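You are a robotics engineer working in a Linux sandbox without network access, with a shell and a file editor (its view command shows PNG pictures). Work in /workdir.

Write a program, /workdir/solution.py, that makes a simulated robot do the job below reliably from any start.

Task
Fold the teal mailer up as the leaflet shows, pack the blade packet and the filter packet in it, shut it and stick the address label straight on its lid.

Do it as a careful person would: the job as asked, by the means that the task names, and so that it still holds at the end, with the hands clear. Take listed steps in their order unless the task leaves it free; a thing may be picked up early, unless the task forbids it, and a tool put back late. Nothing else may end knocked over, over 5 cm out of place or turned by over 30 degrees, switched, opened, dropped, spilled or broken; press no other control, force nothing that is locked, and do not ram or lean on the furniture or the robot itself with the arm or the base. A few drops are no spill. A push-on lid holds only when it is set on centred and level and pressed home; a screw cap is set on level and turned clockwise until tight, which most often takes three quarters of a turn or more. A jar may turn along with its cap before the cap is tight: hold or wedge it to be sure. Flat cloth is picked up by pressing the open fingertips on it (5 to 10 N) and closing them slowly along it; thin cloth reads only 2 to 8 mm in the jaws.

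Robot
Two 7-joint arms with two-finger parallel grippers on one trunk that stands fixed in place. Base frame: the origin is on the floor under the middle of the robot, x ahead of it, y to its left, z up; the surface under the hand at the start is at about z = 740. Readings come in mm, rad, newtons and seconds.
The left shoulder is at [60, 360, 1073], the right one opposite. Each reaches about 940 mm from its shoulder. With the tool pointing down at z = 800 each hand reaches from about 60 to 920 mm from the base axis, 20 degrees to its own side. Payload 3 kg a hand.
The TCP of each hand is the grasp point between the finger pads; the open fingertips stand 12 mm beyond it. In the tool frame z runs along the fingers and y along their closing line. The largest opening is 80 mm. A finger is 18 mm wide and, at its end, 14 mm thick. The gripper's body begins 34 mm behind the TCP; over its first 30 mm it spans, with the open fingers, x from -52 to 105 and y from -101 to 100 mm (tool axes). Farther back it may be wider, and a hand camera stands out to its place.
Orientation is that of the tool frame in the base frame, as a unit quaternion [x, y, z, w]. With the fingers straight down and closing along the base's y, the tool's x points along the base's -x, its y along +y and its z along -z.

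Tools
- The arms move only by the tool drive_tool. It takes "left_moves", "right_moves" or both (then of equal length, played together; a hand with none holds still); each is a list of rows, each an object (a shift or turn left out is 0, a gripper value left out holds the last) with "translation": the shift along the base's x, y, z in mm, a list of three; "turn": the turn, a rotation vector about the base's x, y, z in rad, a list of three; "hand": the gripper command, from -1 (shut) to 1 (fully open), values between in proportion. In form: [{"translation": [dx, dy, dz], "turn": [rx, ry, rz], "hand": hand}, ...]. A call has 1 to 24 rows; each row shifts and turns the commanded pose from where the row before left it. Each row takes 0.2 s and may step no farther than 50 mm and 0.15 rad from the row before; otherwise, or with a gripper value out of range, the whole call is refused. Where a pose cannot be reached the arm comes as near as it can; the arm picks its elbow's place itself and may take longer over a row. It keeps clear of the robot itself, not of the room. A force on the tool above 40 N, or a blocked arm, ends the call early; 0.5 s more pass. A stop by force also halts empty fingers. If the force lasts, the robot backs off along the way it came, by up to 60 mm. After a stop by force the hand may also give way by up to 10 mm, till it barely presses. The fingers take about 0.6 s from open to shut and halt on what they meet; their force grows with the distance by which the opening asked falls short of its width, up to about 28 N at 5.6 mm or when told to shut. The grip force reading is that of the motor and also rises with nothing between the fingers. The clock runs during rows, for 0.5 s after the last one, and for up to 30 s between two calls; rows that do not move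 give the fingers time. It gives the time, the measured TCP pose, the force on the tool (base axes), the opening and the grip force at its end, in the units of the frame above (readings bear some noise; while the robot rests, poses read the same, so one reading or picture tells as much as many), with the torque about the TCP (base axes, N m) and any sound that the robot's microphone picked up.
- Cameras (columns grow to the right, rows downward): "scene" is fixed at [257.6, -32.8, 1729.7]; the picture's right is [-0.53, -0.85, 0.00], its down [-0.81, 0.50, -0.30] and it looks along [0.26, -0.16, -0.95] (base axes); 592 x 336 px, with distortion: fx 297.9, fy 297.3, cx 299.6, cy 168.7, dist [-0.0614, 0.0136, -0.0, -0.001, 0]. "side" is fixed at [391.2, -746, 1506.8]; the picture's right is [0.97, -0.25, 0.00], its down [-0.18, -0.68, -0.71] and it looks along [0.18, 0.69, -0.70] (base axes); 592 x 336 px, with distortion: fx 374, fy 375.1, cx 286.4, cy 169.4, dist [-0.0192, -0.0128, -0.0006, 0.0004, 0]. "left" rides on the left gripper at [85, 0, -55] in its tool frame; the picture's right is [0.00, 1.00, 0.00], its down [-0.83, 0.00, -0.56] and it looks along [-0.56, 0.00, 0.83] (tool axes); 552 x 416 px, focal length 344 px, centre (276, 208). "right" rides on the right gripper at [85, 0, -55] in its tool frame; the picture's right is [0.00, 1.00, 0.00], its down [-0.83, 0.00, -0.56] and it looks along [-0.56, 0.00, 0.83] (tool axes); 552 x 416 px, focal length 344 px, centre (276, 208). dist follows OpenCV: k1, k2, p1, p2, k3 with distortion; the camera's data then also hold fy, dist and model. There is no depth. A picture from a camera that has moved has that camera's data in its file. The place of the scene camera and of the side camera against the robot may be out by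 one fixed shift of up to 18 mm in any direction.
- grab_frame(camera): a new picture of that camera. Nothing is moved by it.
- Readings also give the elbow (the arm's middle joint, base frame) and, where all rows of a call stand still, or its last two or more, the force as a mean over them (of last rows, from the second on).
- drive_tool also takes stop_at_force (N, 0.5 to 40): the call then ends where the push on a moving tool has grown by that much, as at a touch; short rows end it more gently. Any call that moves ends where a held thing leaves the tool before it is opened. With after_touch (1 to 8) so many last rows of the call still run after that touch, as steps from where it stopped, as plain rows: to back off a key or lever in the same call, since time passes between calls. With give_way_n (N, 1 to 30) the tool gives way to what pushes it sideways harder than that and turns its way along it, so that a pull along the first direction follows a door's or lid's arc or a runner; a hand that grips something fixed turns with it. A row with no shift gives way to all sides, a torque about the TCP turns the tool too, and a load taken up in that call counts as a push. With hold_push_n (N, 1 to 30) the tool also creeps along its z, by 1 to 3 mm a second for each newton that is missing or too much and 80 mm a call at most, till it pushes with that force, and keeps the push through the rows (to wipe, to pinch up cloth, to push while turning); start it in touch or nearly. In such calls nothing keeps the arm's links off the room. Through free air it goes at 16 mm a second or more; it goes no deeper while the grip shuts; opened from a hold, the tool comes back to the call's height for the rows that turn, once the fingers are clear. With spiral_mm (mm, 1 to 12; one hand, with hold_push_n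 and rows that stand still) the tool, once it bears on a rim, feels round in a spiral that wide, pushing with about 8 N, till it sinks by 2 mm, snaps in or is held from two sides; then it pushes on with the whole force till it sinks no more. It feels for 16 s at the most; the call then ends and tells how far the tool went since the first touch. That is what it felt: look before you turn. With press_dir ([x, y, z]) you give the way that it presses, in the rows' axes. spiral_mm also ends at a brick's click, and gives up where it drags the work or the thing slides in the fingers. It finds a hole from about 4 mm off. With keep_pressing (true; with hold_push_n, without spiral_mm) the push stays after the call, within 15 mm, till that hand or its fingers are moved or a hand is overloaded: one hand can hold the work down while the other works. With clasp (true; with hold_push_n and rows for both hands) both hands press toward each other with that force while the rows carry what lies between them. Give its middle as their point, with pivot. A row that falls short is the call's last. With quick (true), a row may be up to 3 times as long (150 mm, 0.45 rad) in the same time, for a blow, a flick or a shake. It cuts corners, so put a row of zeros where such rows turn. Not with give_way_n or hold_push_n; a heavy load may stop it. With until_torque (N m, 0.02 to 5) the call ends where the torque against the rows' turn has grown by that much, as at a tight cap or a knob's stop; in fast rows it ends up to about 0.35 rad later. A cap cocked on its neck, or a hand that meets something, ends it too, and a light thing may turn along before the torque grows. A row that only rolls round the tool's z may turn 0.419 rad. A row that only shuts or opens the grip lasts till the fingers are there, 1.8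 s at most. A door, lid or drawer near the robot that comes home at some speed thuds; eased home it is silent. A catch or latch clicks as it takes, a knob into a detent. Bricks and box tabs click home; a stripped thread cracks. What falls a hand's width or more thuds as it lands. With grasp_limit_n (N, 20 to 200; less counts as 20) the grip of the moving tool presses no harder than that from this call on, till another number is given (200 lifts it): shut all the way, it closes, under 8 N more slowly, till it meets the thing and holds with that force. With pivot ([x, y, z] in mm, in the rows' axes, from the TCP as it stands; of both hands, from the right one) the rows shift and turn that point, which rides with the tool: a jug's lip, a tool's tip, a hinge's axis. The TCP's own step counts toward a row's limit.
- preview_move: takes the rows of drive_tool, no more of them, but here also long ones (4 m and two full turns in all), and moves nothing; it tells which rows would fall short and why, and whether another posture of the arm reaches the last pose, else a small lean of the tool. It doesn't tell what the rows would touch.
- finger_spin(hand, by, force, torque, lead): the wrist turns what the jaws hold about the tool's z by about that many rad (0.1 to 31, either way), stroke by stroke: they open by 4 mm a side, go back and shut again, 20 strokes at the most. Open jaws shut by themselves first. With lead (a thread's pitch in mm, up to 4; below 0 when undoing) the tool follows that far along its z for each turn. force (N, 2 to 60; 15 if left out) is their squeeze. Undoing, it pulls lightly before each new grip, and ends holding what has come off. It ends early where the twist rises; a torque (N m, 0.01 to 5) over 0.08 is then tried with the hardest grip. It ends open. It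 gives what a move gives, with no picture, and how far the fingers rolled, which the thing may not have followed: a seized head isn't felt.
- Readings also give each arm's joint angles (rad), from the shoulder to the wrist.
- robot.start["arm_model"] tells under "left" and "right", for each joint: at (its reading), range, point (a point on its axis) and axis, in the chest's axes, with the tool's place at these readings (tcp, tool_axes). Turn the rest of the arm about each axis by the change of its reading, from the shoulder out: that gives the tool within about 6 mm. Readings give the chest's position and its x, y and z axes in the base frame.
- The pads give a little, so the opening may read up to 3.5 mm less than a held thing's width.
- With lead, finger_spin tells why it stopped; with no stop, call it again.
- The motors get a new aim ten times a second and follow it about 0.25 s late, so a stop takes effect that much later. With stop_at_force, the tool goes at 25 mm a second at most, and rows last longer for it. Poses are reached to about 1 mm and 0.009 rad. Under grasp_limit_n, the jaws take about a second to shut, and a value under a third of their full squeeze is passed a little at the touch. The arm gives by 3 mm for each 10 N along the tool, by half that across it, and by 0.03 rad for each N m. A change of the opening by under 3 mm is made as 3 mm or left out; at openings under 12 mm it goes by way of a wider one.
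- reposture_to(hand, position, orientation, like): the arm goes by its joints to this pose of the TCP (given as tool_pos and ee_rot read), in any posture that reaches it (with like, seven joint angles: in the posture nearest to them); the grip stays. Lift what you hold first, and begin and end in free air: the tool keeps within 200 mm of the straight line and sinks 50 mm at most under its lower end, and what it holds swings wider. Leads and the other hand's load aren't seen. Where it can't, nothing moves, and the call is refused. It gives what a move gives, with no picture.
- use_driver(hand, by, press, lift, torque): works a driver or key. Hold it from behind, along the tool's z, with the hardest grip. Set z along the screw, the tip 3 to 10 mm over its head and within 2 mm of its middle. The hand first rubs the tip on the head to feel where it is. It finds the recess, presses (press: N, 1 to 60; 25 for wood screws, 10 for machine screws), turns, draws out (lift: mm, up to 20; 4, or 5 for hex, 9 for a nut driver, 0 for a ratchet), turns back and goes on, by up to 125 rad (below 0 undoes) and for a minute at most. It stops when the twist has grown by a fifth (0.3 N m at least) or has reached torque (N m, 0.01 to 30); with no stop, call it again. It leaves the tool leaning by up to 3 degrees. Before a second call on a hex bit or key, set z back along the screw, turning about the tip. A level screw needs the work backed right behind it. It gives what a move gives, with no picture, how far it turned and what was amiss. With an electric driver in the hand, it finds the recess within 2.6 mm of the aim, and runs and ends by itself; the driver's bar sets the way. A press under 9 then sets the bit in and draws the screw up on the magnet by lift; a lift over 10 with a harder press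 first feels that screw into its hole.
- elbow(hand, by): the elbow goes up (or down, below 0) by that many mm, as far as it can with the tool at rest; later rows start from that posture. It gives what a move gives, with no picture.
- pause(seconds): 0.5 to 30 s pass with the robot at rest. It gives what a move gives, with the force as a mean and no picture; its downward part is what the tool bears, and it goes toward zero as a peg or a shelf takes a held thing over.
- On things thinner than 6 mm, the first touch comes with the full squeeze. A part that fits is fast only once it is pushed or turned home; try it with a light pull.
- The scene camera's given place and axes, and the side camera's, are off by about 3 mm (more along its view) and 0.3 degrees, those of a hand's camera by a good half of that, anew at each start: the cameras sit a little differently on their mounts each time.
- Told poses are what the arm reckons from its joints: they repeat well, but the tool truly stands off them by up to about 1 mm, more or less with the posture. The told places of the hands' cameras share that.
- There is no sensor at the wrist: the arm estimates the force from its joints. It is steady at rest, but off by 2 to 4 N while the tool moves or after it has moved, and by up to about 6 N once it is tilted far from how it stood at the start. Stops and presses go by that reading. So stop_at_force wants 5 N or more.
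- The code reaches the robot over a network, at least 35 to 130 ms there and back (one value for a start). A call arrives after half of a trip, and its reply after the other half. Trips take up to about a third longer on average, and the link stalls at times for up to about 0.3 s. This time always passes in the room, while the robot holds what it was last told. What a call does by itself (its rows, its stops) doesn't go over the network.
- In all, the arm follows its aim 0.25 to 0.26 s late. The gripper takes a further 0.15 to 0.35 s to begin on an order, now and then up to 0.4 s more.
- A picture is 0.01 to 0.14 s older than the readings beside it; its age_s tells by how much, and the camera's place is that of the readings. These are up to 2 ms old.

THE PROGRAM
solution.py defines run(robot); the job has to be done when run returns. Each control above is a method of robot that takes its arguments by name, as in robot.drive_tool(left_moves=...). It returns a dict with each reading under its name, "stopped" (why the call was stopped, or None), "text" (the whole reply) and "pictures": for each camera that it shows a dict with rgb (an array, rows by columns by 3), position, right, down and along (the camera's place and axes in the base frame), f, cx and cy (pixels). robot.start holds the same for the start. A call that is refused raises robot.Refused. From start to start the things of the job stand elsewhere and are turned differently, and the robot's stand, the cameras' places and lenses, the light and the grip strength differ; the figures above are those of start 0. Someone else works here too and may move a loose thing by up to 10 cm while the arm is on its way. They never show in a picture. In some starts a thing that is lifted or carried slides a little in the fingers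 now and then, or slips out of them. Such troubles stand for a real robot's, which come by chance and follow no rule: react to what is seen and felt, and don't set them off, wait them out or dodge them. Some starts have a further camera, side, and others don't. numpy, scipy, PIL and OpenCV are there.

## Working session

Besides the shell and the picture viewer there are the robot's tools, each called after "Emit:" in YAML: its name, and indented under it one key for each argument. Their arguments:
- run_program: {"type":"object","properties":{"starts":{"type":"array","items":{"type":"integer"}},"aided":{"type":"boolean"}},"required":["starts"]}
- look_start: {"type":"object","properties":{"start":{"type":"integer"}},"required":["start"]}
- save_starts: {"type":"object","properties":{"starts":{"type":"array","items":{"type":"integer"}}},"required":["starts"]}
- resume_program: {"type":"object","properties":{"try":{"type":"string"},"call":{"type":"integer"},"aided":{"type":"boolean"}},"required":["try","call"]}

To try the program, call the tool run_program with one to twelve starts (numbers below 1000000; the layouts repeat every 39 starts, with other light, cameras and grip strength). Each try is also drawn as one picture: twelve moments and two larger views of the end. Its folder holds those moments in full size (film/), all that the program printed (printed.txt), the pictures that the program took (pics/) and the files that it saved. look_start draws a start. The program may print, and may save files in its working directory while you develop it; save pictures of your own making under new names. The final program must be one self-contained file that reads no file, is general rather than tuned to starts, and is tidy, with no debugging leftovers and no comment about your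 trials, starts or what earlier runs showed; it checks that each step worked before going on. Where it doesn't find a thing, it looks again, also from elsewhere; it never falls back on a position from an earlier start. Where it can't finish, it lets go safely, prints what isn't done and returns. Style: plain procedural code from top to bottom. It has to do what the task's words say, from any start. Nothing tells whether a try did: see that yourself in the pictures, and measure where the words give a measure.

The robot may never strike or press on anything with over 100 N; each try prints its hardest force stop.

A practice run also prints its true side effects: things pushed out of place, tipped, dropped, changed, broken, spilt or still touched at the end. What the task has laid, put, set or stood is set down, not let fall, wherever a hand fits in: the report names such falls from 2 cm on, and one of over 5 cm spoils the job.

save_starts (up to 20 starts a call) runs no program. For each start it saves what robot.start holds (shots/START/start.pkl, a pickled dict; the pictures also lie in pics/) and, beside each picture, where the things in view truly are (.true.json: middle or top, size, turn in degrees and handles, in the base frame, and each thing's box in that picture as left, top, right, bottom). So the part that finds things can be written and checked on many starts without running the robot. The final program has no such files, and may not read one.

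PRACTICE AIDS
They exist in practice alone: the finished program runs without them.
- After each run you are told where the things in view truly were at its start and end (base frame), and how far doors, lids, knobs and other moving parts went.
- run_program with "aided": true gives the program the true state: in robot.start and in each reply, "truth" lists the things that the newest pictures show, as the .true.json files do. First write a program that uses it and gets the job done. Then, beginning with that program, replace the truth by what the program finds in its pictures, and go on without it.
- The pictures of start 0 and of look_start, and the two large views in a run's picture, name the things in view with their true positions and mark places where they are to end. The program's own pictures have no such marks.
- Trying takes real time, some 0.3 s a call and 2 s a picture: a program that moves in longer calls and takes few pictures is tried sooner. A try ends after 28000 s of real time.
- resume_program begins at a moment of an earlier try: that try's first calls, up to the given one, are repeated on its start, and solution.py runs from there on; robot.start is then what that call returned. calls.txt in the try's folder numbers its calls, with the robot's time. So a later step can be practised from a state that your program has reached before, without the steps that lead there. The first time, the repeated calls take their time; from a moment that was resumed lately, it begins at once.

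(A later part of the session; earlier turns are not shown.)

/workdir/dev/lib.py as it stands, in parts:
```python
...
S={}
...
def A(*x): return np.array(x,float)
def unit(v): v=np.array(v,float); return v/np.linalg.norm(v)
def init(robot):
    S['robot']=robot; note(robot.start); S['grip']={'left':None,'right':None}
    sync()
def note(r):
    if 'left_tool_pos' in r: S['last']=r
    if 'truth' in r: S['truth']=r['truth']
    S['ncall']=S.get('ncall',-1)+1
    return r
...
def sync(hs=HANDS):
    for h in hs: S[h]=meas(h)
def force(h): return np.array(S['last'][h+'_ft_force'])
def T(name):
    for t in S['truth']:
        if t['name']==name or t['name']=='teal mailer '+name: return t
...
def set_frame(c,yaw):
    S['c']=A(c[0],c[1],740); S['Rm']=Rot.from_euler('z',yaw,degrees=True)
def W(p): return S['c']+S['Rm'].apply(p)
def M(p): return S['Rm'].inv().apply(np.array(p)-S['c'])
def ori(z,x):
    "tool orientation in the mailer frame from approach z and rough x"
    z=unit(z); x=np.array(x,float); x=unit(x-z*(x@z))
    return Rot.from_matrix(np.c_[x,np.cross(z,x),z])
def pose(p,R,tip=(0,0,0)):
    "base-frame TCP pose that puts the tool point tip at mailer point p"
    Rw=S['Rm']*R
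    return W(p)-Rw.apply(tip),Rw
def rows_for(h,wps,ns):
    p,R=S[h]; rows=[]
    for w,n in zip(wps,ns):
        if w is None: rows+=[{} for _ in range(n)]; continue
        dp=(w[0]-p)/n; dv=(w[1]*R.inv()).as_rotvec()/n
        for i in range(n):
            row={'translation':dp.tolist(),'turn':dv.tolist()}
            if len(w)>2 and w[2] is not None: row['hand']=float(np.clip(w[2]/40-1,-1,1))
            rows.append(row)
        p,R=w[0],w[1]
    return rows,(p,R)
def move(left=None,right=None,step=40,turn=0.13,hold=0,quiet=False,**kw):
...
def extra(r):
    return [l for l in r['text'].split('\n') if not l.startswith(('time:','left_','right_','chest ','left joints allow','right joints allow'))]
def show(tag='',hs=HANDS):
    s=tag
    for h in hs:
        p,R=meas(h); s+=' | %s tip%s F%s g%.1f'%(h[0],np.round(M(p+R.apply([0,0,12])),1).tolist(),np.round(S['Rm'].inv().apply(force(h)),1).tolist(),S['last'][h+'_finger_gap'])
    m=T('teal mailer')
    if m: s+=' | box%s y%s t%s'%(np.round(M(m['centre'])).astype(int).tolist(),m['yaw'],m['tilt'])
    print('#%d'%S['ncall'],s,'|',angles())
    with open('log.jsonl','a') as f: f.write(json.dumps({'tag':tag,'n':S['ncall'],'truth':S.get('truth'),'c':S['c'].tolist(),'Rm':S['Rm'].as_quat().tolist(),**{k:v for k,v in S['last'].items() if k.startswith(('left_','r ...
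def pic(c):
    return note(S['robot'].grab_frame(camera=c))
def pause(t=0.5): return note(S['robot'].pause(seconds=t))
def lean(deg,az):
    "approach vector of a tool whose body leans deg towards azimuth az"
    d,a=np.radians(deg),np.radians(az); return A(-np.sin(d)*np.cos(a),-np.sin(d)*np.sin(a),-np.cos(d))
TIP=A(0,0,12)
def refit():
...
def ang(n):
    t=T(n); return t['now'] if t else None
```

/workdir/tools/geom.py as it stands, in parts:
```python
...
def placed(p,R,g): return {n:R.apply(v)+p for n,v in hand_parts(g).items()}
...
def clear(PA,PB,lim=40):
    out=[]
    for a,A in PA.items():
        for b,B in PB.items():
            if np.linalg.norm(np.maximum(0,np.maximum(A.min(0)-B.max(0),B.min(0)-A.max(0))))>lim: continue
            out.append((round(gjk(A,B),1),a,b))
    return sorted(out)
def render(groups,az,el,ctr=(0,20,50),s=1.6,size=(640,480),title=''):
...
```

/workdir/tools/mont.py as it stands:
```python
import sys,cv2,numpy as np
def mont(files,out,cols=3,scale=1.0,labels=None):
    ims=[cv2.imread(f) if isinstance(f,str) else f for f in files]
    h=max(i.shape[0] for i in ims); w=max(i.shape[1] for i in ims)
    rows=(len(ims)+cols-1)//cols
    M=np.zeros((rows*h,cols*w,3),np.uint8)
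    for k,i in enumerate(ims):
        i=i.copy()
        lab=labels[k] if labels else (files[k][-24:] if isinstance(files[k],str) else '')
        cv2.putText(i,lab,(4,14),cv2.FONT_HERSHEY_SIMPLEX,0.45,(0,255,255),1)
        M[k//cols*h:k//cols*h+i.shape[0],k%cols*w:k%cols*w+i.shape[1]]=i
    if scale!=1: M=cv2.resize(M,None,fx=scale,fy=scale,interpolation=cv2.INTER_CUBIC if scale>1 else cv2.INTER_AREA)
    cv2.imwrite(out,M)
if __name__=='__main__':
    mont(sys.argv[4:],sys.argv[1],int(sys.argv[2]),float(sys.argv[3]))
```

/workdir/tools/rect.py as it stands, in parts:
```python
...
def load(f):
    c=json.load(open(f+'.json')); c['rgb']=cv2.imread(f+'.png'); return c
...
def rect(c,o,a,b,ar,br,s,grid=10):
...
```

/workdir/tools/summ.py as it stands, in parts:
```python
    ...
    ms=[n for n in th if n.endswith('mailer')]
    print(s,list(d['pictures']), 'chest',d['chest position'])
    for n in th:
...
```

Emit:
run_program:
  starts: [31]
  aided: true

```text
start 31: the program ran to its end; ended at 35 s after 22 calls; force stops 4, the hardest at 40 N; side effects: spares box is still touched; picture: runs/012_start31/film.png
truly, at the start (base frame, mm): teal mailer middle [595.0, -122.0, 741.0], turned -90.0 degrees; blade packet middle [574.0, 214.0, 748.0], turned 47.0 degrees; teal mailer inside top [599.0, -122.0, 743.0], turned -90.0 degrees; filter packet middle [721.0, 181.0, 748.0], turned -72.0 degrees; address label middle [614.0, -404.0, 815.0], turned -94.0 degrees; teal mailer right front ear middle [514.0, -231.0, 741.0], turned to -0.0 degrees (shut 90.0, open 0.0); teal mailer right outer wall middle [595.0, -240.0, 741.0], turned to -0.0 degrees (shut 90.0, open 0.0); teal mailer right wall top middle [596.0, -272.0, 741.0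], turned to 0.0 degrees (shut 90.0, open 0.0); teal mailer right inner wall middle [596.0, -304.0, 741.0], turned to 0.0 degrees (shut 90.0, open 0.0); teal mailer left inner wall middle [594.0, 59.0, 741.0], turned to 0.0 degrees (shut 90.0, open 0.0); teal mailer front wall middle [512.0, -123.0, 741.0], turned to 0.0 degrees (shut 90.0, open 0.0); teal mailer left wall top middle [594.0, 28.0, 741.0], turned to 0.0 degrees (shut 90.0, open 0.0); label feeder middle [659.0, -407.0, 777.0], turned -94.0 degrees; teal mailer left front ear middle [512.0, -14.0, 741.0], turned to -0.0 degrees (shut 90.0, open 0.0); teal mailer right back ear middle [677.0, -230.0, 741.0], turned to 0.0 degrees (shut 90.0, open 0.0); teal mailer left outer wall middle [594.0, -5.0, 741.0], turned to -0.0 degrees (shut 90.0, open 0.0)
truly, at the end (base frame, mm): teal mailer middle [609.0, -124.0, 741.0], turned -91.0 degrees; blade packet middle [574.0, 214.0, 748.0], turned 47.0 degrees; teal mailer inside top [613.0, -124.0, 743.0], turned -91.0 degrees; filter packet middle [721.0, 181.0, 748.0], turned -72.0 degrees; address label middle [614.0, -404.0, 815.0], turned -94.0 degrees; teal mailer front wall middle [527.0, -122.0, 742.0], turned to 0.8 degrees (shut 90.0, open 0.0); teal mailer back wall middle [693.0, -125.0, 742.0], turned to 0.1 degrees (shut 90.0, open 0.0); teal mailer left front ear middle [530.0, -13.0, 742.0], turned to 0.0 degrees (shut 90.0, open 0.0); teal mailer right outer wall middle [607.0, -241.0, 742.0], turned to 0.0 degrees (shut 90.0, open 0.0); teal mailer right back ear middle [689.0, -234.0, 742.0], turned to 0.2 degrees (shut 90.0, open 0.0); teal mailer left outer wall middle [612.0, -6.0, 742.0], turned to 0.1 degrees (shut 90.0, open 0.0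); teal mailer right front ear middle [526.0, -231.0, 742.0], turned to 0.0 degrees (shut 90.0, open 0.0); teal mailer left back ear middle [693.0, -17.0, 742.0], turned to 0.0 degrees (shut 90.0, open 0.0); teal mailer right wall top middle [606.0, -273.0, 742.0], turned to -0.0 degrees (shut 90.0, open 0.0); teal mailer lid middle [774.0, -127.0, 742.0], turned to 0.0 degrees (shut 90.0, open 0.0); teal mailer left wall top middle [613.0, 26.0, 742.0], turned to -0.1 degrees (shut 90.0, open 0.0)
truly, parts that move: teal mailer right front ear turns from 90 (shut) to 0 (open) degrees: -0 at the start, -0 to -0 on the way, 0 at the end; teal mailer right outer wall turns from 90 (shut) to 0 (open) degrees: -0 at the start, -0 to 0.1 on the way, 0 at the end; teal mailer right wall top turns from 90 (shut) to 0 (open) degrees: 0 at the start, 0 to 0 on the way, -0 at the end; teal mailer right inner wall turns from 90 (shut) to 0 (open) degrees: 0 at the start, 0 to 0 on the way, 0 at the end; teal mailer left inner wall turns from 90 (shut) to 0 (open) degrees: 0 at the start, 0 to 0 on the way, -0 at the end; teal mailer front wall turns from 90 (shut) to 0 (open) degrees: 0 at the start, 0 to 1.3 on the way, 0.8 at the end; teal mailer left wall top turns from 90 (shut) to 0 (open) degrees: 0 at the start, -0.1 to 0 on the way, -0.1 at the end; teal mailer left front ear turns from 90 (shut) to 0 (open) degrees: -0 at the start, -0 to -0 on the way, 0 at the end
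#4 near | l tip[-25.2, -76.7, 5.8] F[-1.1, -0.2, 1.8] g79.9 | box[0, 0, 1] y-90.0 t0 | 
#5 press | l tip[-24.8, -76.2, 1.9] F[-8.7, -4.4, 26.2] g79.9 | box[0, 0, 1] y-90.0 t0 | 
  STOP stopped in row 2 (left hand): the force on the tool passed its limit at 40 N (the readings are from after the stop); the commanded pose is now the measured one
#6 pinch | l tip[-24.1, -78.1, 2.1] F[-2.2, -1.2, 5.3] g77.3 | box[1, -1, 1] y-90.0 t0 | 
#8 phi0 | l tip[-23.2, -75.5, 1.9] F[-5.1, -8.9, 22.8] g68.2 | box[2, 2, 1] y-90.0 t0 | 
  STOP stopped in row 2 (left hand): the force on the tool passed its limit at 40 N (the readings are from after the stop); the commanded pose is now the measured one
#9 phi4 | l tip[-22.8, -74.8, 2.1] F[-2.6, -1.3, 3.5] g68.2 | box[2, 3, 1] y-90.0 t0 | 
#10 phi8 | l tip[-22.3, -73.6, 7.1] F[-1.9, -2.1, 17.9] g63.6 | box[2, 5, 1] y-90.0 t0 | fw=1
#11 phi14 | l tip[-22.2, -72.6, 11.3] F[-1.8, -2.3, 17.1] g63.4 | box[2, 5, 1] y-90.0 t0 | fw=1
#12 phi20 | l tip[-22.6, -70.0, 15.2] F[-1.1, -0.3, 17.1] g59.3 | box[2, 5, 1] y-90.0 t0 | fw=1
#14 up | l tip[-25.2, -73.6, 65.9] F[0.1, -0.8, -0.9] g79.9 | box[1, 4, 2] y-90.0 t0 | fw=1
  STOP stopped in row 11 (right hand): the force on the tool passed its limit at 40 N (the readings are from after the stop); the commanded pose is now the measured one
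#18 near | l tip[-31.3, -123.8, 0.3] F[-0.2, 0.1, 2.3] g0.0 | r tip[12.6, 15.5, 9.1] F[0.2, 1.4, 2.6] g79.9 | box[0, 1, 1] y-90.0 t0 | fw=1
  STOP stopped in row 9 (left hand): the force on the tool passed its limit at 40 N (the readings are from after the stop); the commanded pose is now the measured one
#19 push | l tip[-32.4, -112.6, 0.5] F[-0.6, 0.2, 0.1] g10.1 | r tip[12.6, 15.5, 9.2] F[0.7, 1.5, -0.4] g79.9 | box[0, 8, 1] y-91.0 t0 | 
#20 th5 | l tip[-32.4, -109.6, 3.9] F[-0.6, 0.3, 0.2] g0.0 | box[1, 10, 1] y-91.0 t0 | fw=1
#21 th10 | l tip[-31.9, -109.1, 8.0] F[1.1, -0.0, -0.3] g0.0 | box[1, 10, 1] y-91.0 t0 | fw=1
#22 th20 | l tip[-32.1, -106.8, 15.7] F[-0.6, -0.5, -0.3] g0.0 | box[1, 10, 1] y-91.0 t0 | fw=1
```

```bash
cd /workdir; cat >> dev/lib.py <<'E'
def press(h,n,dirn=(0,0,-1),rows=4,keep=False):
    r=note(S['robot'].drive_tool(**{h+'_moves':[{}]*rows},hold_push_n=n,press_dir=S['Rm'].apply(dirn).tolist(),keep_pressing=keep))
    if r['stopped'] or extra(r): print('  press',r['stopped'],extra(r))
    sync([h]); return r
E
cat > dev/e1.py <<'E'
def run(robot):
    init(robot); set_frame([595,-122.3],-90.4)
    Rh=ori(lean(42,90),[0,-1,0]); H=A(-9,0,12)
    u=-32
    def Rf(l): return ori(lean(l,-90),[0,1,0])
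    E=A(9,0,12)
    move(right=(*pose([12,25,100],Rh,H),80),left=(*pose([u,-200,100],Rf(60),E),0))
    pic('side');pic('scene')
    move(right=pose([12,25,6],Rh,H))
    press('right',8); show('press',['right'])
    p,Q=S['right']
    move(right=(p+[-35,0,0],Q),step=8,hold_push_n=8,press_dir=[0,0,-1]); show('slid',['right'])
    press('right',22,keep=True); show('press',['right'])
    refit()
    move(left=pose([u,-130,-15],Rf(60),E))
    move(left=pose([u,-106,-10],Rf(60),E))
    def at(th,r,ln):
        t=np.radians(th); return pose(A(u,-54-r*np.cos(t)-1.5*np.sin(t),1.5+r*np.sin(t)-1.5*np.cos(t)),Rf(ln),E)
    pause(1);show('free',['left'])
    for th,r,ln in((0,52,60),(10,52,60),(-8,52,60),(20,52,60),(-8,52,60),(30,52,60),(0,52,60),(45,50,55),(10,50,55),(60,50,50),(20,50,50),(90,50,50),(45,50,50),(105,50,50),(60,50,50),(120,50,50),(60,50,50)):
        move(left=at(th,r,ln),step=5,hold=3,quiet=True); show('th%d'%th,['left'])
    pause(20); show('wait')
    pic('left');pic('side')
E
tools/mk dev/e1.py
```

```text
(no output)
```

Emit:
run_program:
  starts: [31]
  aided: true

```text
start 31: the program ran to its end; ended at 85 s after 31 calls; force stops 0; side effects: spares box is still touched; picture: runs/013_start31/film.png
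truly, at the start (base frame, mm): teal mailer middle [595.0, -122.0, 741.0], turned -90.0 degrees; blade packet middle [574.0, 214.0, 748.0], turned 47.0 degrees; teal mailer inside top [599.0, -122.0, 743.0], turned -90.0 degrees; filter packet middle [721.0, 181.0, 748.0], turned -72.0 degrees; address label middle [614.0, -404.0, 815.0], turned -94.0 degrees; teal mailer right front ear middle [514.0, -231.0, 741.0], turned to -0.0 degrees (shut 90.0, open 0.0); teal mailer right outer wall middle [595.0, -240.0, 741.0], turned to -0.0 degrees (shut 90.0, open 0.0); teal mailer right wall top middle [596.0, -272.0, 741.0], turned to 0.0 degrees (shut 90.0, open 0.0); teal mailer right inner wall middle [596.0, -304.0, 741.0], turned to 0.0 degrees (shut 90.0, open 0.0); teal mailer left inner wall middle [594.0, 59.0, 741.0], turned to 0.0 degrees (shut 90.0, open 0.0); teal mailer front wall middle [512.0, -123.0, 741.0], turned to 0.0 degrees (shut 90.0, open 0.0); teal mailer left wall top middle [594.0, 28.0, 741.0], turned to 0.0 degrees (shut 90.0, open 0.0); label feeder middle [659.0, -407.0, 777.0], turned -94.0 degrees; teal mailer left front ear middle [512.0, -14.0, 741.0], turned to -0.0 degrees (shut 90.0, open 0.0); teal mailer right back ear middle [677.0, -230.0, 741.0], turned to 0.0 degrees (shut 90.0, open 0.0); teal mailer left outer wall middle [594.0, -5.0, 741.0], turned to -0.0 degrees (shut 90.0, open 0.0)
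truly, at the end (base frame, mm): teal mailer middle [568.0, -121.0, 741.0], turned -90.0 degrees; blade packet middle [574.0, 214.0, 748.0], turned 47.0 degrees; teal mailer inside top [572.0, -121.0, 743.0], turned -90.0 degrees; filter packet middle [721.0, 181.0, 748.0], turned -72.0 degrees; address label middle [614.0, -404.0, 815.0], turned -94.0 degrees; teal mailer front wall middle [500.0, -121.0, 767.0], turned to 61.2 degrees (shut 90.0, open 0.0); teal mailer back wall middle [651.0, -122.0, 742.0], turned to 0.1 degrees (shut 90.0, open 0.0); teal mailer left front ear middle [501.0, -13.0, 766.0], turned to -0.0 degrees (shut 90.0, open 0.0); teal mailer right outer wall middle [567.0, -239.0, 742.0], turned to 0.0 degrees (shut 90.0, open 0.0); teal mailer right back ear middle [649.0, -230.0, 742.0], turned to 0.0 degrees (shut 90.0, open 0.0); teal mailer right front ear middle [500.0, -230.0, 766.0], turned to 0.0 degrees (shut 90.0, open 0.0); teal mailer left outer wall middle [568.0, -4.0, 742.0], turned to 0.0 degrees (shut 90.0, open 0.0); teal mailer left back ear middle [650.0, -13.0, 742.0], turned to 0.0 degrees (shut 90.0, open 0.0); teal mailer right wall top middle [567.0, -271.0, 742.0], turned to 0.0 degrees (shut 90.0, open 0.0); teal mailer lid middle [732.0, -122.0, 742.0], turned to -0.1 degrees (shut 90.0, open 0.0); teal mailer left wall top middle [569.0, 28.0, 742.0], turned to -0.0 degrees (shut 90.0, open 0.0)
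truly, parts that move: teal mailer right front ear turns from 90 (shut) to 0 (open) degrees: -0 at the start, -0 to -0 on the way, 0 at the end; teal mailer right outer wall turns from 90 (shut) to 0 (open) degrees: -0 at the start, -0 to -0 on the way, 0 at the end; teal mailer right wall top turns from 90 (shut) to 0 (open) degrees: 0 at the start, 0 to 0 on the way, 0 at the end; teal mailer right inner wall turns from 90 (shut) to 0 (open) degrees: 0 at the start, 0 to 0 on the way, 0 at the end; teal mailer left inner wall turns from 90 (shut) to 0 (open) degrees: 0 at the start, 0 to 0 on the way, 0 at the end; teal mailer front wall turns from 90 (shut) to 0 (open) degrees: 0 at the start, 0 to 119 on the way, 61.2 at the end; teal mailer left wall top turns from 90 (shut) to 0 (open) degrees: 0 at the start, 0 to 0 on the way, -0 at the end; teal mailer left front ear turns from 90 (shut) to 0 (open) degrees: -0 at the start, -0 to -0 on the way, -0 at the end
#6 press | r tip[11.6, 17.8, 8.9] F[5.0, -3.6, 8.3] g79.9 | box[0, 0, 1] y-90.0 t0 | 
#7 slid | r tip[11.8, -13.6, 8.9] F[1.3, 6.9, 8.9] g79.9 | box[0, -27, 1] y-90.0 t0 | 
#8 press | r tip[11.8, -13.6, 8.7] F[3.4, 1.1, 22.6] g79.9 | box[0, -28, 1] y-90.0 t0 | 
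#11 free | l tip[-31.9, -110.2, -17.5] F[-1.6, -0.4, 1.2] g0.0 | box[0, 0, 1] y-90.0 t0 | 
#12 th0 | l tip[-31.5, -110.0, -8.1] F[0.3, -0.8, 0.0] g0.0 | box[0, 0, 1] y-90.0 t0 | fw=3
#13 th10 | l tip[-31.7, -109.4, 0.4] F[-2.9, -2.1, -2.8] g0.0 | box[0, 1, 1] y-90.0 t0 | fw=11
#14 th-8 | l tip[-31.5, -109.1, -15.1] F[-2.0, 0.6, 1.3] g0.0 | box[0, 1, 1] y-90.0 t0 | fw=1
#15 th20 | l tip[-31.7, -107.4, 9.1] F[-1.3, -1.4, -4.0] g0.0 | box[0, 1, 1] y-90.0 t0 | fw=20
#16 th-8 | l tip[-32.3, -109.7, -15.6] F[0.1, -0.7, 3.4] g0.0 | box[0, 1, 1] y-90.0 t0 | fw=6
#17 th30 | l tip[-31.7, -103.6, 17.6] F[-1.5, -1.3, -3.1] g0.0 | box[0, 1, 1] y-90.0 t0 | fw=29
#18 th0 | l tip[-31.6, -109.9, -8.4] F[-0.9, -0.5, 3.2] g0.0 | box[0, 1, 1] y-90.0 t0 | fw=11
#19 th45 | l tip[-31.4, -96.0, 27.2] F[-1.5, -3.0, -3.9] g0.0 | box[0, 1, 1] y-90.0 t0 | fw=43
#20 th10 | l tip[-31.6, -108.5, 0.2] F[-0.8, -0.3, 2.0] g0.0 | box[0, 1, 1] y-90.0 t0 | fw=19
#21 th60 | l tip[-31.9, -86.8, 36.6] F[-1.3, -4.1, -0.6] g0.0 | box[0, 1, 1] y-90.0 t0 | fw=58
#22 th20 | l tip[-32.0, -106.4, 9.8] F[0.5, -0.4, 1.5] g0.0 | box[0, 1, 1] y-90.0 t0 | fw=28
#23 th90 | l tip[-31.9, -61.8, 45.0] F[-0.8, -4.6, -0.5] g0.0 | box[0, 1, 1] y-90.0 t0 | fw=88
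#24 th45 | l tip[-31.6, -96.2, 29.0] F[-0.9, 0.8, 1.6] g0.0 | box[0, 1, 1] y-90.0 t0 | fw=44
#25 th105 | l tip[-32.3, -48.8, 43.2] F[-0.5, -3.4, 0.8] g0.0 | box[0, 1, 1] y-90.0 t0 | fw=104
#26 th60 | l tip[-31.8, -85.6, 36.8] F[0.2, -0.9, 1.2] g0.0 | box[0, 1, 1] y-90.0 t0 | fw=59
#27 th120 | l tip[-31.9, -36.9, 37.9] F[0.1, -3.6, 0.6] g0.0 | box[0, 1, 1] y-90.0 t0 | fw=119
#28 th60 | l tip[-32.1, -85.1, 36.8] F[-0.8, 0.5, 2.2] g0.0 | box[0, 1, 1] y-90.0 t0 | fw=61
#29 wait | l tip[-32.1, -85.2, 36.8] F[-0.7, 0.6, 2.2] g0.0 | r tip[11.6, 14.8, 8.7] F[2.7, 2.0, 22.3] g79.9 | box[-1, 1, 1] y-90.0 t0 | fw=61
```

```bash
cd /workdir
cat > tools/kin.py <<'E'
import numpy as np
from scipy.spatial.transform import Rotation as Rot
def skew(a): return np.array([[0,-a[2],a[1]],[a[2],0,-a[0]],[-a[1],a[0],0]])
class Arm:
    def __init__(s,m,chest=(0,0,1073)):
        s.q0=np.array(m['at']); s.lim=np.array(m['range']); s.P=np.array(m['point'])+chest; s.A=np.array(m['axis']); s.A/=np.linalg.norm(s.A,axis=1)[:,None]
        s.t=np.array(m['tcp'])+chest; s.R=Rot.from_matrix(np.array(m['tool_axes']).T).as_matrix(); s.K=[skew(a) for a in s.A]; s.K2=[k@k for k in s.K]
    def fk(s,q):
        R=np.eye(3); t=np.zeros(3); P=[];A=[]
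        for i in range(7):
            p=R@s.P[i]+t; P.append(p); A.append(R@s.A[i]); d=q[i]-s.q0[i]
            R=R@(np.eye(3)+np.sin(d)*s.K[i]+(1-np.cos(d))*s.K2[i]); t=p-R@s.P[i]
        return R@s.t+t,R@s.R,np.array(P),np.array(A)
    def ik(s,p,Rt,q,it=25):
        q=q.copy(); mid=s.lim.mean(1); rng=(s.lim[:,1]-s.lim[:,0])/2
        for k in range(it):
            t,R,P,A=s.fk(q); e=np.r_[(p-t)/300,Rot.from_matrix(Rt@R.T).as_rotvec()]
            if k>2 and np.abs(e).max()<3e-4: break
            J=np.r_[np.cross(A,t-P).T/300,A.T]; Ji=J.T@np.linalg.inv(J@J.T+2e-3*np.eye(6))
            x=(q-mid)/rng; g=-0.25*x**7; g[2]-=0.02*q[2]
            dq=Ji@e+((np.eye(7)-Ji@J)@g if k<it-6 else 0); q=np.clip(q+dq*min(1,0.4/np.abs(dq).max()),s.lim[:,0],s.lim[:,1])
        t,R,P,A=s.fk(q)
        return q,np.linalg.norm(p-t)+200*Rot.from_matrix(Rt@R.T).magnitude()
    def margin(s,q): return np.minimum(q-s.lim[:,0],s.lim[:,1]-q)
    def caps(s,q):
        t,R,P,A=s.fk(q); z=R[:,2]
        f=P[4]-A[4]*np.sign(A[4]@(P[4]-P[3]))*384
        return {'upper':(P[0],P[2],65),'elbow':(P[3]-A[3]*45,P[3]+A[3]*45,60),'fore':(f,P[4],62),'w5':(P[4]-A[5]*70,P[4]+A[5]*70,52),'w6':(t-z*150,t-z*240,48)}
def segd(a,b,c,d):
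    s=np.linspace(0,1,15)[:,None]; X=a+(b-a)*s; v=d-c; k=np.clip((X-c)@v/(v@v),0,1)
    return np.linalg.norm(X-c-k[:,None]*v,axis=1).min()
E
cat > tools/dry.py <<'E'
"offline kinematic run of solution.py: dry.py START [RUN CALL]"
import sys,json,glob,pickle,numpy as np,os
sys.path.insert(0,'/workdir/tools')
from geom import *; from kin import *
class Fake:
    class Refused(Exception): pass
    def __init__(s,start,state=None):
        s.start=pickle.load(open(f'/workdir/shots/{start}/start.pkl','rb')); th={}
        for f in glob.glob(f'/workdir/shots/{start}/pics/*.true.json'):
            for t in json.load(open(f))['things']: th[t['name']]=t
        s.truth=list(th.values())
        if state: s.start.update({k:v for k,v in state.items() if k.startswith(('left_','right_'))}); s.truth=state['truth']
        s.start['truth']=s.truth; s.n=0; s.t=0; s.dry=True
        s.arm={h:Arm(s.start['arm_model'][h]) for h in('left','right')}
        s.st={h:[np.array(s.start[h+'_tool_pos']),Rot.from_quat(s.start[h+'_ee_rot']),s.start[h+'_finger_gap'],np.array(s.start[h+'_joint angles'])] for h in s.arm}
    def reply(s):
        s.n+=1; r={'stopped':None,'text':'time:','time':s.t,'truth':s.truth,'pictures':{}}
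        for h,(p,R,g,q) in s.st.items(): r.update({h+'_tool_pos':p.tolist(),h+'_ee_rot':R.as_quat().tolist(),h+'_finger_gap':g,h+'_ft_force':[0,0,0],h+'_finger_force':0,h+'_joint angles':q.tolist()})
        return r
    def pause(s,seconds): s.t+=seconds+0.6; return s.reply()
    def grab_frame(s,camera): return s.reply()
    def drive_tool(s,left_moves=None,right_moves=None,**kw):
        mv={h:m for h,m in(('left',left_moves),('right',right_moves)) if m}; W={}
        def w(k,v,t):
            if v<W.get(k,(1e9,))[0]: W[k]=(round(float(v),2),t)
        N=len(next(iter(mv.values()))); s.t+=N*0.2+0.6; assert N<=24
        for i in range(N):
            for h,m in mv.items():
                S=s.st[h]; d=np.array(m[i].get('translation',[0,0,0])); v=np.array(m[i].get('turn',[0,0,0.]))
                assert np.linalg.norm(d)<=50.001 and np.linalg.norm(v)<=0.42
                S[0]=S[0]+d; S[1]=Rot.from_rotvec(v)*S[1]
                if 'hand' in m[i]: S[2]=(m[i]['hand']+1)*40
                S[3],e=s.arm[h].ik(S[0],S[1].as_matrix(),S[3]); mg=s.arm[h].margin(S[3])
                if e>2: w(h+' unreachable',-e,i)
                if mg.min()<0.08: w(h+' limit',mg.min(),'j%d'%(mg.argmin()+1))
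            PP={h:placed(*s.st[h][:3]) for h in s.st}; C={h:s.arm[h].caps(s.st[h][3]) for h in s.st}
            c=clear(PP['left'],PP['right'],12)
            if c and c[0][0]<10: w('hands',c[0][0],(i,)+c[0][1:])
            for a,A in C['left'].items():
                for b,B in C['right'].items():
                    d=segd(A[0],A[1],B[0],B[1])-A[2]-B[2]
                    if d<20: w('arms',d,(i,a,b))
            for h in mv:
                z=min([(v[:,2].min(),n) for n,v in PP[h].items() if n[0]!='f']+[(min(c[0][2],c[1][2])-c[2],n) for n,c in C[h].items()])
                if z[0]<748: w(h+' low',z[0]-740,z[1])
        if W: print('   !!call',s.n+1,W)
        return s.reply()
if __name__=='__main__':
    st=None
    if len(sys.argv)>2: st=[j for j in map(json.loads,open(glob.glob(f'/workdir/runs/{sys.argv[2]}*/log.jsonl')[0])) if j['n']==int(sys.argv[3])][0]
    rb=Fake(int(sys.argv[1]),st); G={}; exec(open('/workdir/solution.py').read(),G); G['show']=lambda *a,**k:None
    os.chdir('/workdir/out'); G['run'](rb); print('calls',rb.n,'time',round(rb.t))
E
cat >> dev/lib.py <<'E'
def tipat(p,n,R,g=0):
    "pose with the fingertips' end face centred over p and just touching the plane through p that is pushed along n"
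    n=unit(n); k=R.inv().apply(n); h=9*abs(k[0])+(14+g/2)*abs(k[1])
    return pose(np.array(p,float)-n*h,R,TIP)
E
cat > dev/e2.py <<'E'
def run(robot):
    init(robot); refit()
    u=-35
    def Rf(l): return ori(lean(l,-90),[0,1,0])
    def at(th,r,ln,u=u):
        t=np.radians(th); n=A(0,np.sin(t),np.cos(t))
        return tipat(A(u,-54-r*np.cos(t),1.5+r*np.sin(t))-1.5*n,n,Rf(ln))
    def fold(a,b,dwell=0):
        move(left=[at(x,45,44) for x in np.linspace(a,b,6)],step=12,hold=3,quiet=True); 
        if dwell: pause(dwell)
        show('th%d'%b,['left'])
        move(left=[at(x,45,44) for x in np.linspace(b,a,6)],step=15,hold=3,quiet=True); show('   rel',['left'])
    fold(50,120); fold(50,120,15); fold(50,140); fold(55,155); fold(60,165); fold(60,165); fold(60,173)
    pause(20); show('wait',['left'])
    pic('left');pic('side')
    # reverse
    move(left=[at(60,70,44),at(90,90,30),pose([u,-30,70],Rf(25),TIP),pose([u,-32,45],Rf(15),TIP)],step=12)
    def back(th,r,ln):
        t=np.radians(th); n=-A(0,np.sin(t),np.cos(t))
        return tipat(A(u,-54-r*np.cos(t),1.5+r*np.sin(t))-1.5*n,n,Rf(ln))
    for b in (70,45,10):
        move(left=[back(x,48,0) for x in np.linspace(95,b,6)],step=12,hold=3,quiet=True); show('open%d'%b,['left'])
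        move(left=[back(x,48,0) for x in np.linspace(b,97,6)],step=12,hold=3,quiet=True); show('   rel',['left'])
E
tools/mk dev/e2.py; python3 - <<'E'
import json
from scipy.spatial.transform import Rotation as Rot
import numpy as np
L=[json.loads(l) for l in open('/workdir/runs/013_start31/log.jsonl')]
print([l['n'] for l in L][-3:])
E
python3 tools/dry.py 31 013 28
```

```text
[27, 28, 29]
   !!call 19 {'left limit': (0.0, 'j6'), 'arms': (-39.65, (13, 'fore', 'fore')), 'left unreachable': (-229.97, 14), 'hands': (8.5, (14, 'body', 'cam'))}
   !!call 20 {'left unreachable': (-451.41, 3), 'left limit': (0.0, 'j3'), 'hands': (0.0, (2, 'body', 'cam')), 'arms': (-56.82, (1, 'w5', 'fore'))}
   !!call 21 {'left unreachable': (-451.75, 4), 'left limit': (0.0, 'j3'), 'arms': (-56.89, (7, 'w5', 'fore')), 'hands': (0.0, (5, 'body', 'cam'))}
   !!call 22 {'left unreachable': (-450.41, 0), 'left limit': (0.0, 'j3'), 'hands': (0.0, (0, 'body', 'cam')), 'arms': (-56.33, (0, 'w5', 'fore'))}
   !!call 23 {'left unreachable': (-451.03, 5), 'left limit': (0.0, 'j3'), 'arms': (-56.92, (6, 'w5', 'fore')), 'hands': (0.0, (5, 'body', 'cam'))}
   !!call 24 {'left unreachable': (-450.56, 0), 'left limit': (0.0, 'j3'), 'hands': (0.0, (0, 'body', 'cam')), 'arms': (-56.31, (0, 'w5', 'fore'))}
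   !!call 25 {'left unreachable': (-450.67, 10), 'left limit': (0.0, 'j3'), 'arms': (-56.92, (11, 'w5', 'fore')), 'hands': (0.0, (10, 'body', 'cam'))}
calls 25 time 101
```

```bash
cd /workdir; python3 - <<'E'
import json
L=[json.loads(l) for l in open('/workdir/runs/013_start31/log.jsonl')]
for l in L[3::6]: print(l['n'],l['left_joint angles'],l['right_joint angles'])
s=open('dev/e2.py').read()
s=s.replace("move(left=[at(60,70,44),at(90,90,30),pose([u,-30,70],Rf(25),TIP),pose([u,-32,45],Rf(15),TIP)],step=12)",
"""move(left=pose([-150,-150,150],Rf(44),TIP))
    Rv=ori([0,0,-1],[0,-1,0])
    move(left=[pose([-150,-150,150],ori(lean(15,180),[-1,0,0]),TIP),pose([-100,-100,120],Rv,TIP),pose([-45,-32,80],Rv,TIP),pose([-45,-32,50],Rv,TIP)])
    u=-45""").replace("-1.5*n,n,Rf(ln))\n    for b","-1.5*n,n,Rv)\n    for b")
open('dev/e2.py','w').write(s)
E
tools/mk dev/e2.py; python3 tools/dry.py 31 013 28
```

```text
11 [-1.199, -1.557, 2.229, 1.52, 2.859, -0.387, 2.042] [0.201, 0.981, 0.164, 1.389, 0.098, 1.47, 0.309]
17 [-1.197, -1.466, 2.215, 1.587, 2.822, -0.372, 2.007] [0.201, 0.981, 0.166, 1.389, 0.098, 1.47, 0.309]
23 [-1.466, -1.192, 2.377, 1.545, 2.717, -0.375, 1.782] [0.201, 0.981, 0.164, 1.389, 0.098, 1.468, 0.311]
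29 [-1.396, -1.208, 2.363, 1.592, 2.726, -0.368, 1.833] [0.201, 0.981, 0.164, 1.389, 0.098, 1.468, 0.311]
   !!call 20 {'left limit': (0.0, 'j5'), 'left unreachable': (-980.54, 23), 'arms': (-74.62, (21, 'w5', 'fore'))}
   !!call 21 {'left unreachable': (-644.99, 0), 'left limit': (0.0, 'j1'), 'arms': (-65.38, (4, 'w5', 'fore')), 'hands': (0.0, (5, 'body', 'cam'))}
   !!call 22 {'left unreachable': (-447.2, 0), 'left limit': (0.0, 'j3'), 'hands': (0.0, (0, 'body', 'cam')), 'arms': (-46.13, (0, 'w5', 'fore'))}
   !!call 23 {'left unreachable': (-448.52, 8), 'left limit': (0.0, 'j3'), 'arms': (-46.9, (5, 'w5', 'fore')), 'hands': (0.0, (5, 'body', 'cam'))}
   !!call 24 {'left unreachable': (-447.2, 0), 'left limit': (0.0, 'j3'), 'hands': (0.0, (0, 'body', 'cam')), 'arms': (-46.13, (0, 'w5', 'fore'))}
   !!call 25 {'left unreachable': (-448.52, 8), 'left limit': (0.0, 'j3'), 'arms': (-46.9, (5, 'w5', 'fore')), 'hands': (0.0, (5, 'body', 'cam'))}
   !!call 26 {'left unreachable': (-447.2, 0), 'left limit': (0.0, 'j3'), 'hands': (0.0, (0, 'body', 'cam')), 'arms': (-46.13, (0, 'w5', 'fore'))}
   !!call 27 {'left unreachable': (-448.52, 13), 'left limit': (0.0, 'j3'), 'arms': (-46.9, (10, 'w5', 'fore')), 'hands': (0.0, (10, 'body', 'cam'))}
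calls 27 time 106
```

```bash
cd /workdir; python3 - <<'E'
s=open('dev/e2.py').read()
s=s[:s.index("    # reverse")]
open('dev/e2.py','w').write(s)
E
tools/mk dev/e2.py; python3 tools/dry.py 31 013 28
```

```text
calls 18 time 81
```

Emit:
resume_program:
  try: "013_start31"
  call: 28
  aided: true

```text
start 31: the program ran to its end; ended at 145 s after 18 calls; force stops 0; side effects: spares box is still touched; picture: runs/014_start31/film.png
truly, at the start (base frame, mm): teal mailer middle [595.0, -122.0, 741.0], turned -90.0 degrees; blade packet middle [574.0, 214.0, 748.0], turned 47.0 degrees; teal mailer inside top [599.0, -122.0, 743.0], turned -90.0 degrees; filter packet middle [721.0, 181.0, 748.0], turned -72.0 degrees; address label middle [614.0, -404.0, 815.0], turned -94.0 degrees; teal mailer right front ear middle [514.0, -231.0, 741.0], turned to -0.0 degrees (shut 90.0, open 0.0); teal mailer right outer wall middle [595.0, -240.0, 741.0], turned to -0.0 degrees (shut 90.0, open 0.0); teal mailer right wall top middle [596.0, -272.0, 741.0], turned to 0.0 degrees (shut 90.0, open 0.0); teal mailer right inner wall middle [596.0, -304.0, 741.0], turned to 0.0 degrees (shut 90.0, open 0.0); teal mailer left inner wall middle [594.0, 59.0, 741.0], turned to 0.0 degrees (shut 90.0, open 0.0); teal mailer front wall middle [512.0, -123.0, 741.0], turned to 0.0 degrees (shut 90.0, open 0.0); teal mailer left wall top middle [594.0, 28.0, 741.0], turned to 0.0 degrees (shut 90.0, open 0.0); label feeder middle [659.0, -407.0, 777.0], turned -94.0 degrees; teal mailer left front ear middle [512.0, -14.0, 741.0], turned to -0.0 degrees (shut 90.0, open 0.0); teal mailer right back ear middle [677.0, -230.0, 741.0], turned to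 0.0 degrees (shut 90.0, open 0.0); teal mailer left outer wall middle [594.0, -5.0, 741.0], turned to -0.0 degrees (shut 90.0, open 0.0)
truly, at the end (base frame, mm): teal mailer middle [568.0, -121.0, 741.0], turned -90.0 degrees; blade packet middle [574.0, 214.0, 748.0], turned 47.0 degrees; teal mailer inside top [572.0, -121.0, 743.0], turned -90.0 degrees; filter packet middle [721.0, 181.0, 748.0], turned -72.0 degrees; address label middle [614.0, -404.0, 815.0], turned -94.0 degrees; teal mailer front wall middle [514.0, -121.0, 770.0], turned to 90.4 degrees (shut 90.0, open 0.0); teal mailer back wall middle [651.0, -122.0, 742.0], turned to 0.1 degrees (shut 90.0, open 0.0); teal mailer left front ear middle [504.0, -15.0, 769.0], turned to -29.2 degrees (shut 90.0, open 0.0); teal mailer right outer wall middle [567.0, -239.0, 742.0], turned to 0.0 degrees (shut 90.0, open 0.0); teal mailer right back ear middle [649.0, -230.0, 742.0], turned to 0.1 degrees (shut 90.0, open 0.0); teal mailer right front ear middle [501.0, -226.0, 769.0], turned to -31.2 degrees (shut 90.0, open 0.0); teal mailer left outer wall middle [569.0, -4.0, 742.0], turned to 0.0 degrees (shut 90.0, open 0.0); teal mailer left back ear middle [651.0, -13.0, 742.0], turned to 0.0 degrees (shut 90.0, open 0.0); teal mailer right wall top middle [567.0, -271.0, 742.0], turned to -0.0 degrees (shut 90.0, open 0.0); teal mailer lid middle [733.0, -122.0, 742.0], turned to -0.1 degrees (shut 90.0, open 0.0); teal mailer left wall top middle [569.0, 29.0, 742.0], turned to -0.0 degrees (shut 90.0, open 0.0)
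truly, parts that move: teal mailer right front ear turns from 90 (shut) to 0 (open) degrees: -0 at the start, -64.8 to -0 on the way, -31.2 at the end; teal mailer right outer wall turns from 90 (shut) to 0 (open) degrees: -0 at the start, -0 to -0 on the way, 0 at the end; teal mailer right wall top turns from 90 (shut) to 0 (open) degrees: 0 at the start, 0 to 0 on the way, -0 at the end; teal mailer right inner wall turns from 90 (shut) to 0 (open) degrees: 0 at the start, 0 to 0 on the way, 0 at the end; teal mailer left inner wall turns from 90 (shut) to 0 (open) degrees: 0 at the start, 0 to 0 on the way, 0 at the end; teal mailer front wall turns from 90 (shut) to 0 (open) degrees: 0 at the start, 0 to 157 on the way, 90.4 at the end; teal mailer left wall top turns from 90 (shut) to 0 (open) degrees: 0 at the start, 0 to 0 on the way, -0 at the end; teal mailer left front ear turns from 90 (shut) to 0 (open) degrees: -0 at the start, -58.9 to -0 on the way, -29.2 at the end
#1 th120 | l tip[-35.1, -36.1, 42.3] F[-2.1, -3.5, 1.8] g0.0 | box[-1, 0, 1] y-90.0 t0 | fw=119
#2    rel | l tip[-35.5, -90.5, 29.8] F[-1.2, -0.2, 0.4] g0.0 | box[-1, 0, 1] y-90.0 t0 | fw=65
#4 th120 | l tip[-35.3, -35.8, 42.2] F[-1.9, -3.5, 1.3] g0.0 | box[-1, 0, 1] y-90.0 t0 | fw=120
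#5    rel | l tip[-35.7, -91.1, 29.2] F[-1.6, 1.4, 2.1] g0.0 | box[-1, 0, 1] y-90.0 t0 | fw=70
#6 th140 | l tip[-35.8, -23.1, 32.7] F[-2.7, -7.9, 6.2] g0.0 | box[-1, 0, 1] y-90.0 t0 | fw=137 lfe=-4 rfe=-4
#7    rel | l tip[-35.7, -90.9, 28.6] F[-0.5, -1.2, 3.0] g0.0 | box[-1, 0, 1] y-90.0 t0 | fw=76 lfe=-1 rfe=-1
#8 th155 | l tip[-35.4, -19.9, 29.1] F[-2.8, -14.1, 13.8] g0.0 | box[-1, 0, 1] y-90.0 t0 | fw=145 lfe=-22 rfe=-22
#9    rel | l tip[-35.6, -88.6, 32.8] F[-0.3, 0.2, 2.3] g0.0 | box[-1, 0, 1] y-90.0 t0 | fw=81 lfe=-8 rfe=-8
#10 th165 | l tip[-35.6, -17.5, 26.1] F[-6.9, -13.6, 18.7] g0.0 | box[-1, 0, 1] y-90.0 t0 | fw=151 lfe=-41 rfe=-41
#11    rel | l tip[-35.9, -85.5, 35.0] F[-0.3, 0.3, 2.7] g0.0 | box[-1, 0, 1] y-90.0 t0 | fw=85 lfe=-24 rfe=-24
#12 th165 | l tip[-35.8, -16.0, 23.5] F[-5.5, -12.1, 15.0] g0.0 | box[-1, 0, 1] y-90.0 t0 | fw=156 lfe=-59 rfe=-61
#13    rel | l tip[-36.1, -85.5, 35.3] F[-0.2, -1.5, 1.0] g0.0 | box[-1, 0, 1] y-90.0 t0 | fw=88 lfe=-27 rfe=-28
#14 th173 | l tip[-35.4, -15.6, 22.7] F[-4.1, -14.1, 23.9] g0.0 | box[-1, 0, 1] y-90.0 t0 | fw=157 lfe=-59 rfe=-65
#15    rel | l tip[-35.9, -85.1, 35.6] F[-1.8, 1.9, 1.3] g0.0 | box[-1, 0, 1] y-90.0 t0 | fw=90 lfe=-29 rfe=-31
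#16 wait | l tip[-35.9, -85.1, 35.6] F[-1.9, 2.0, 1.3] g0.0 | box[-1, 0, 1] y-90.0 t0 | fw=90 lfe=-29 rfe=-31
```

```bash
cd /workdir
cat > dev/e1.py <<'E'
def run(robot):
    init(robot); set_frame([595,-122.3],-90.4)
    Rh=ori(lean(42,90),[0,-1,0]); H=A(-9,0,12)
    u=-25
    Rf=ori([0,0,-1],[0,-1,0])
    move(right=(*pose([14,22,100],Rh,H),80),left=(*pose([u,-135,100],Rf,TIP),0))
    pic('side');pic('scene')
    move(right=pose([14,22,6],Rh,H),left=pose([u,-126,8],Rf,TIP))
    press('right',25,keep=True); show('press',['right'])
    for N in (7,11,15):
        refit()
        move(left=pose([u,-126,5],Rf,TIP))
        press('left',4); show('floor',['left'])
        p,Q=S['left']; move(left=(p+[0,0,0.8],Q),hold=1)
        press('left',N,(0,1,0)); show('push%d'%N)
        p0=M(S['left'][0]); th0=0
        for th in (5,10,15,22,30,40):
            def arc(t): t=np.radians(t); return 58*A(0,1-np.cos(t),np.sin(t))
            d=S['Rm'].apply(arc(th)-arc(th0)); th0=th; p,Q=S['left']; t=np.radians(th-3)
            move(left=(p+d,Q),step=2,hold_push_n=N,press_dir=S['Rm'].apply([0,np.cos(t),-np.sin(t)]).tolist(),quiet=True); sync(['left']); show('th%d'%th,['left'])
            if th>=10 and ang('front wall')<3: break
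        p,Q=S['left']; move(left=(p+S['Rm'].apply([0,-25,10]),Q),hold=2); show('rel')
        if ang('front wall')>10: break
    pic('left')
E
tools/mk dev/e1.py
```

```text
(no output)
```

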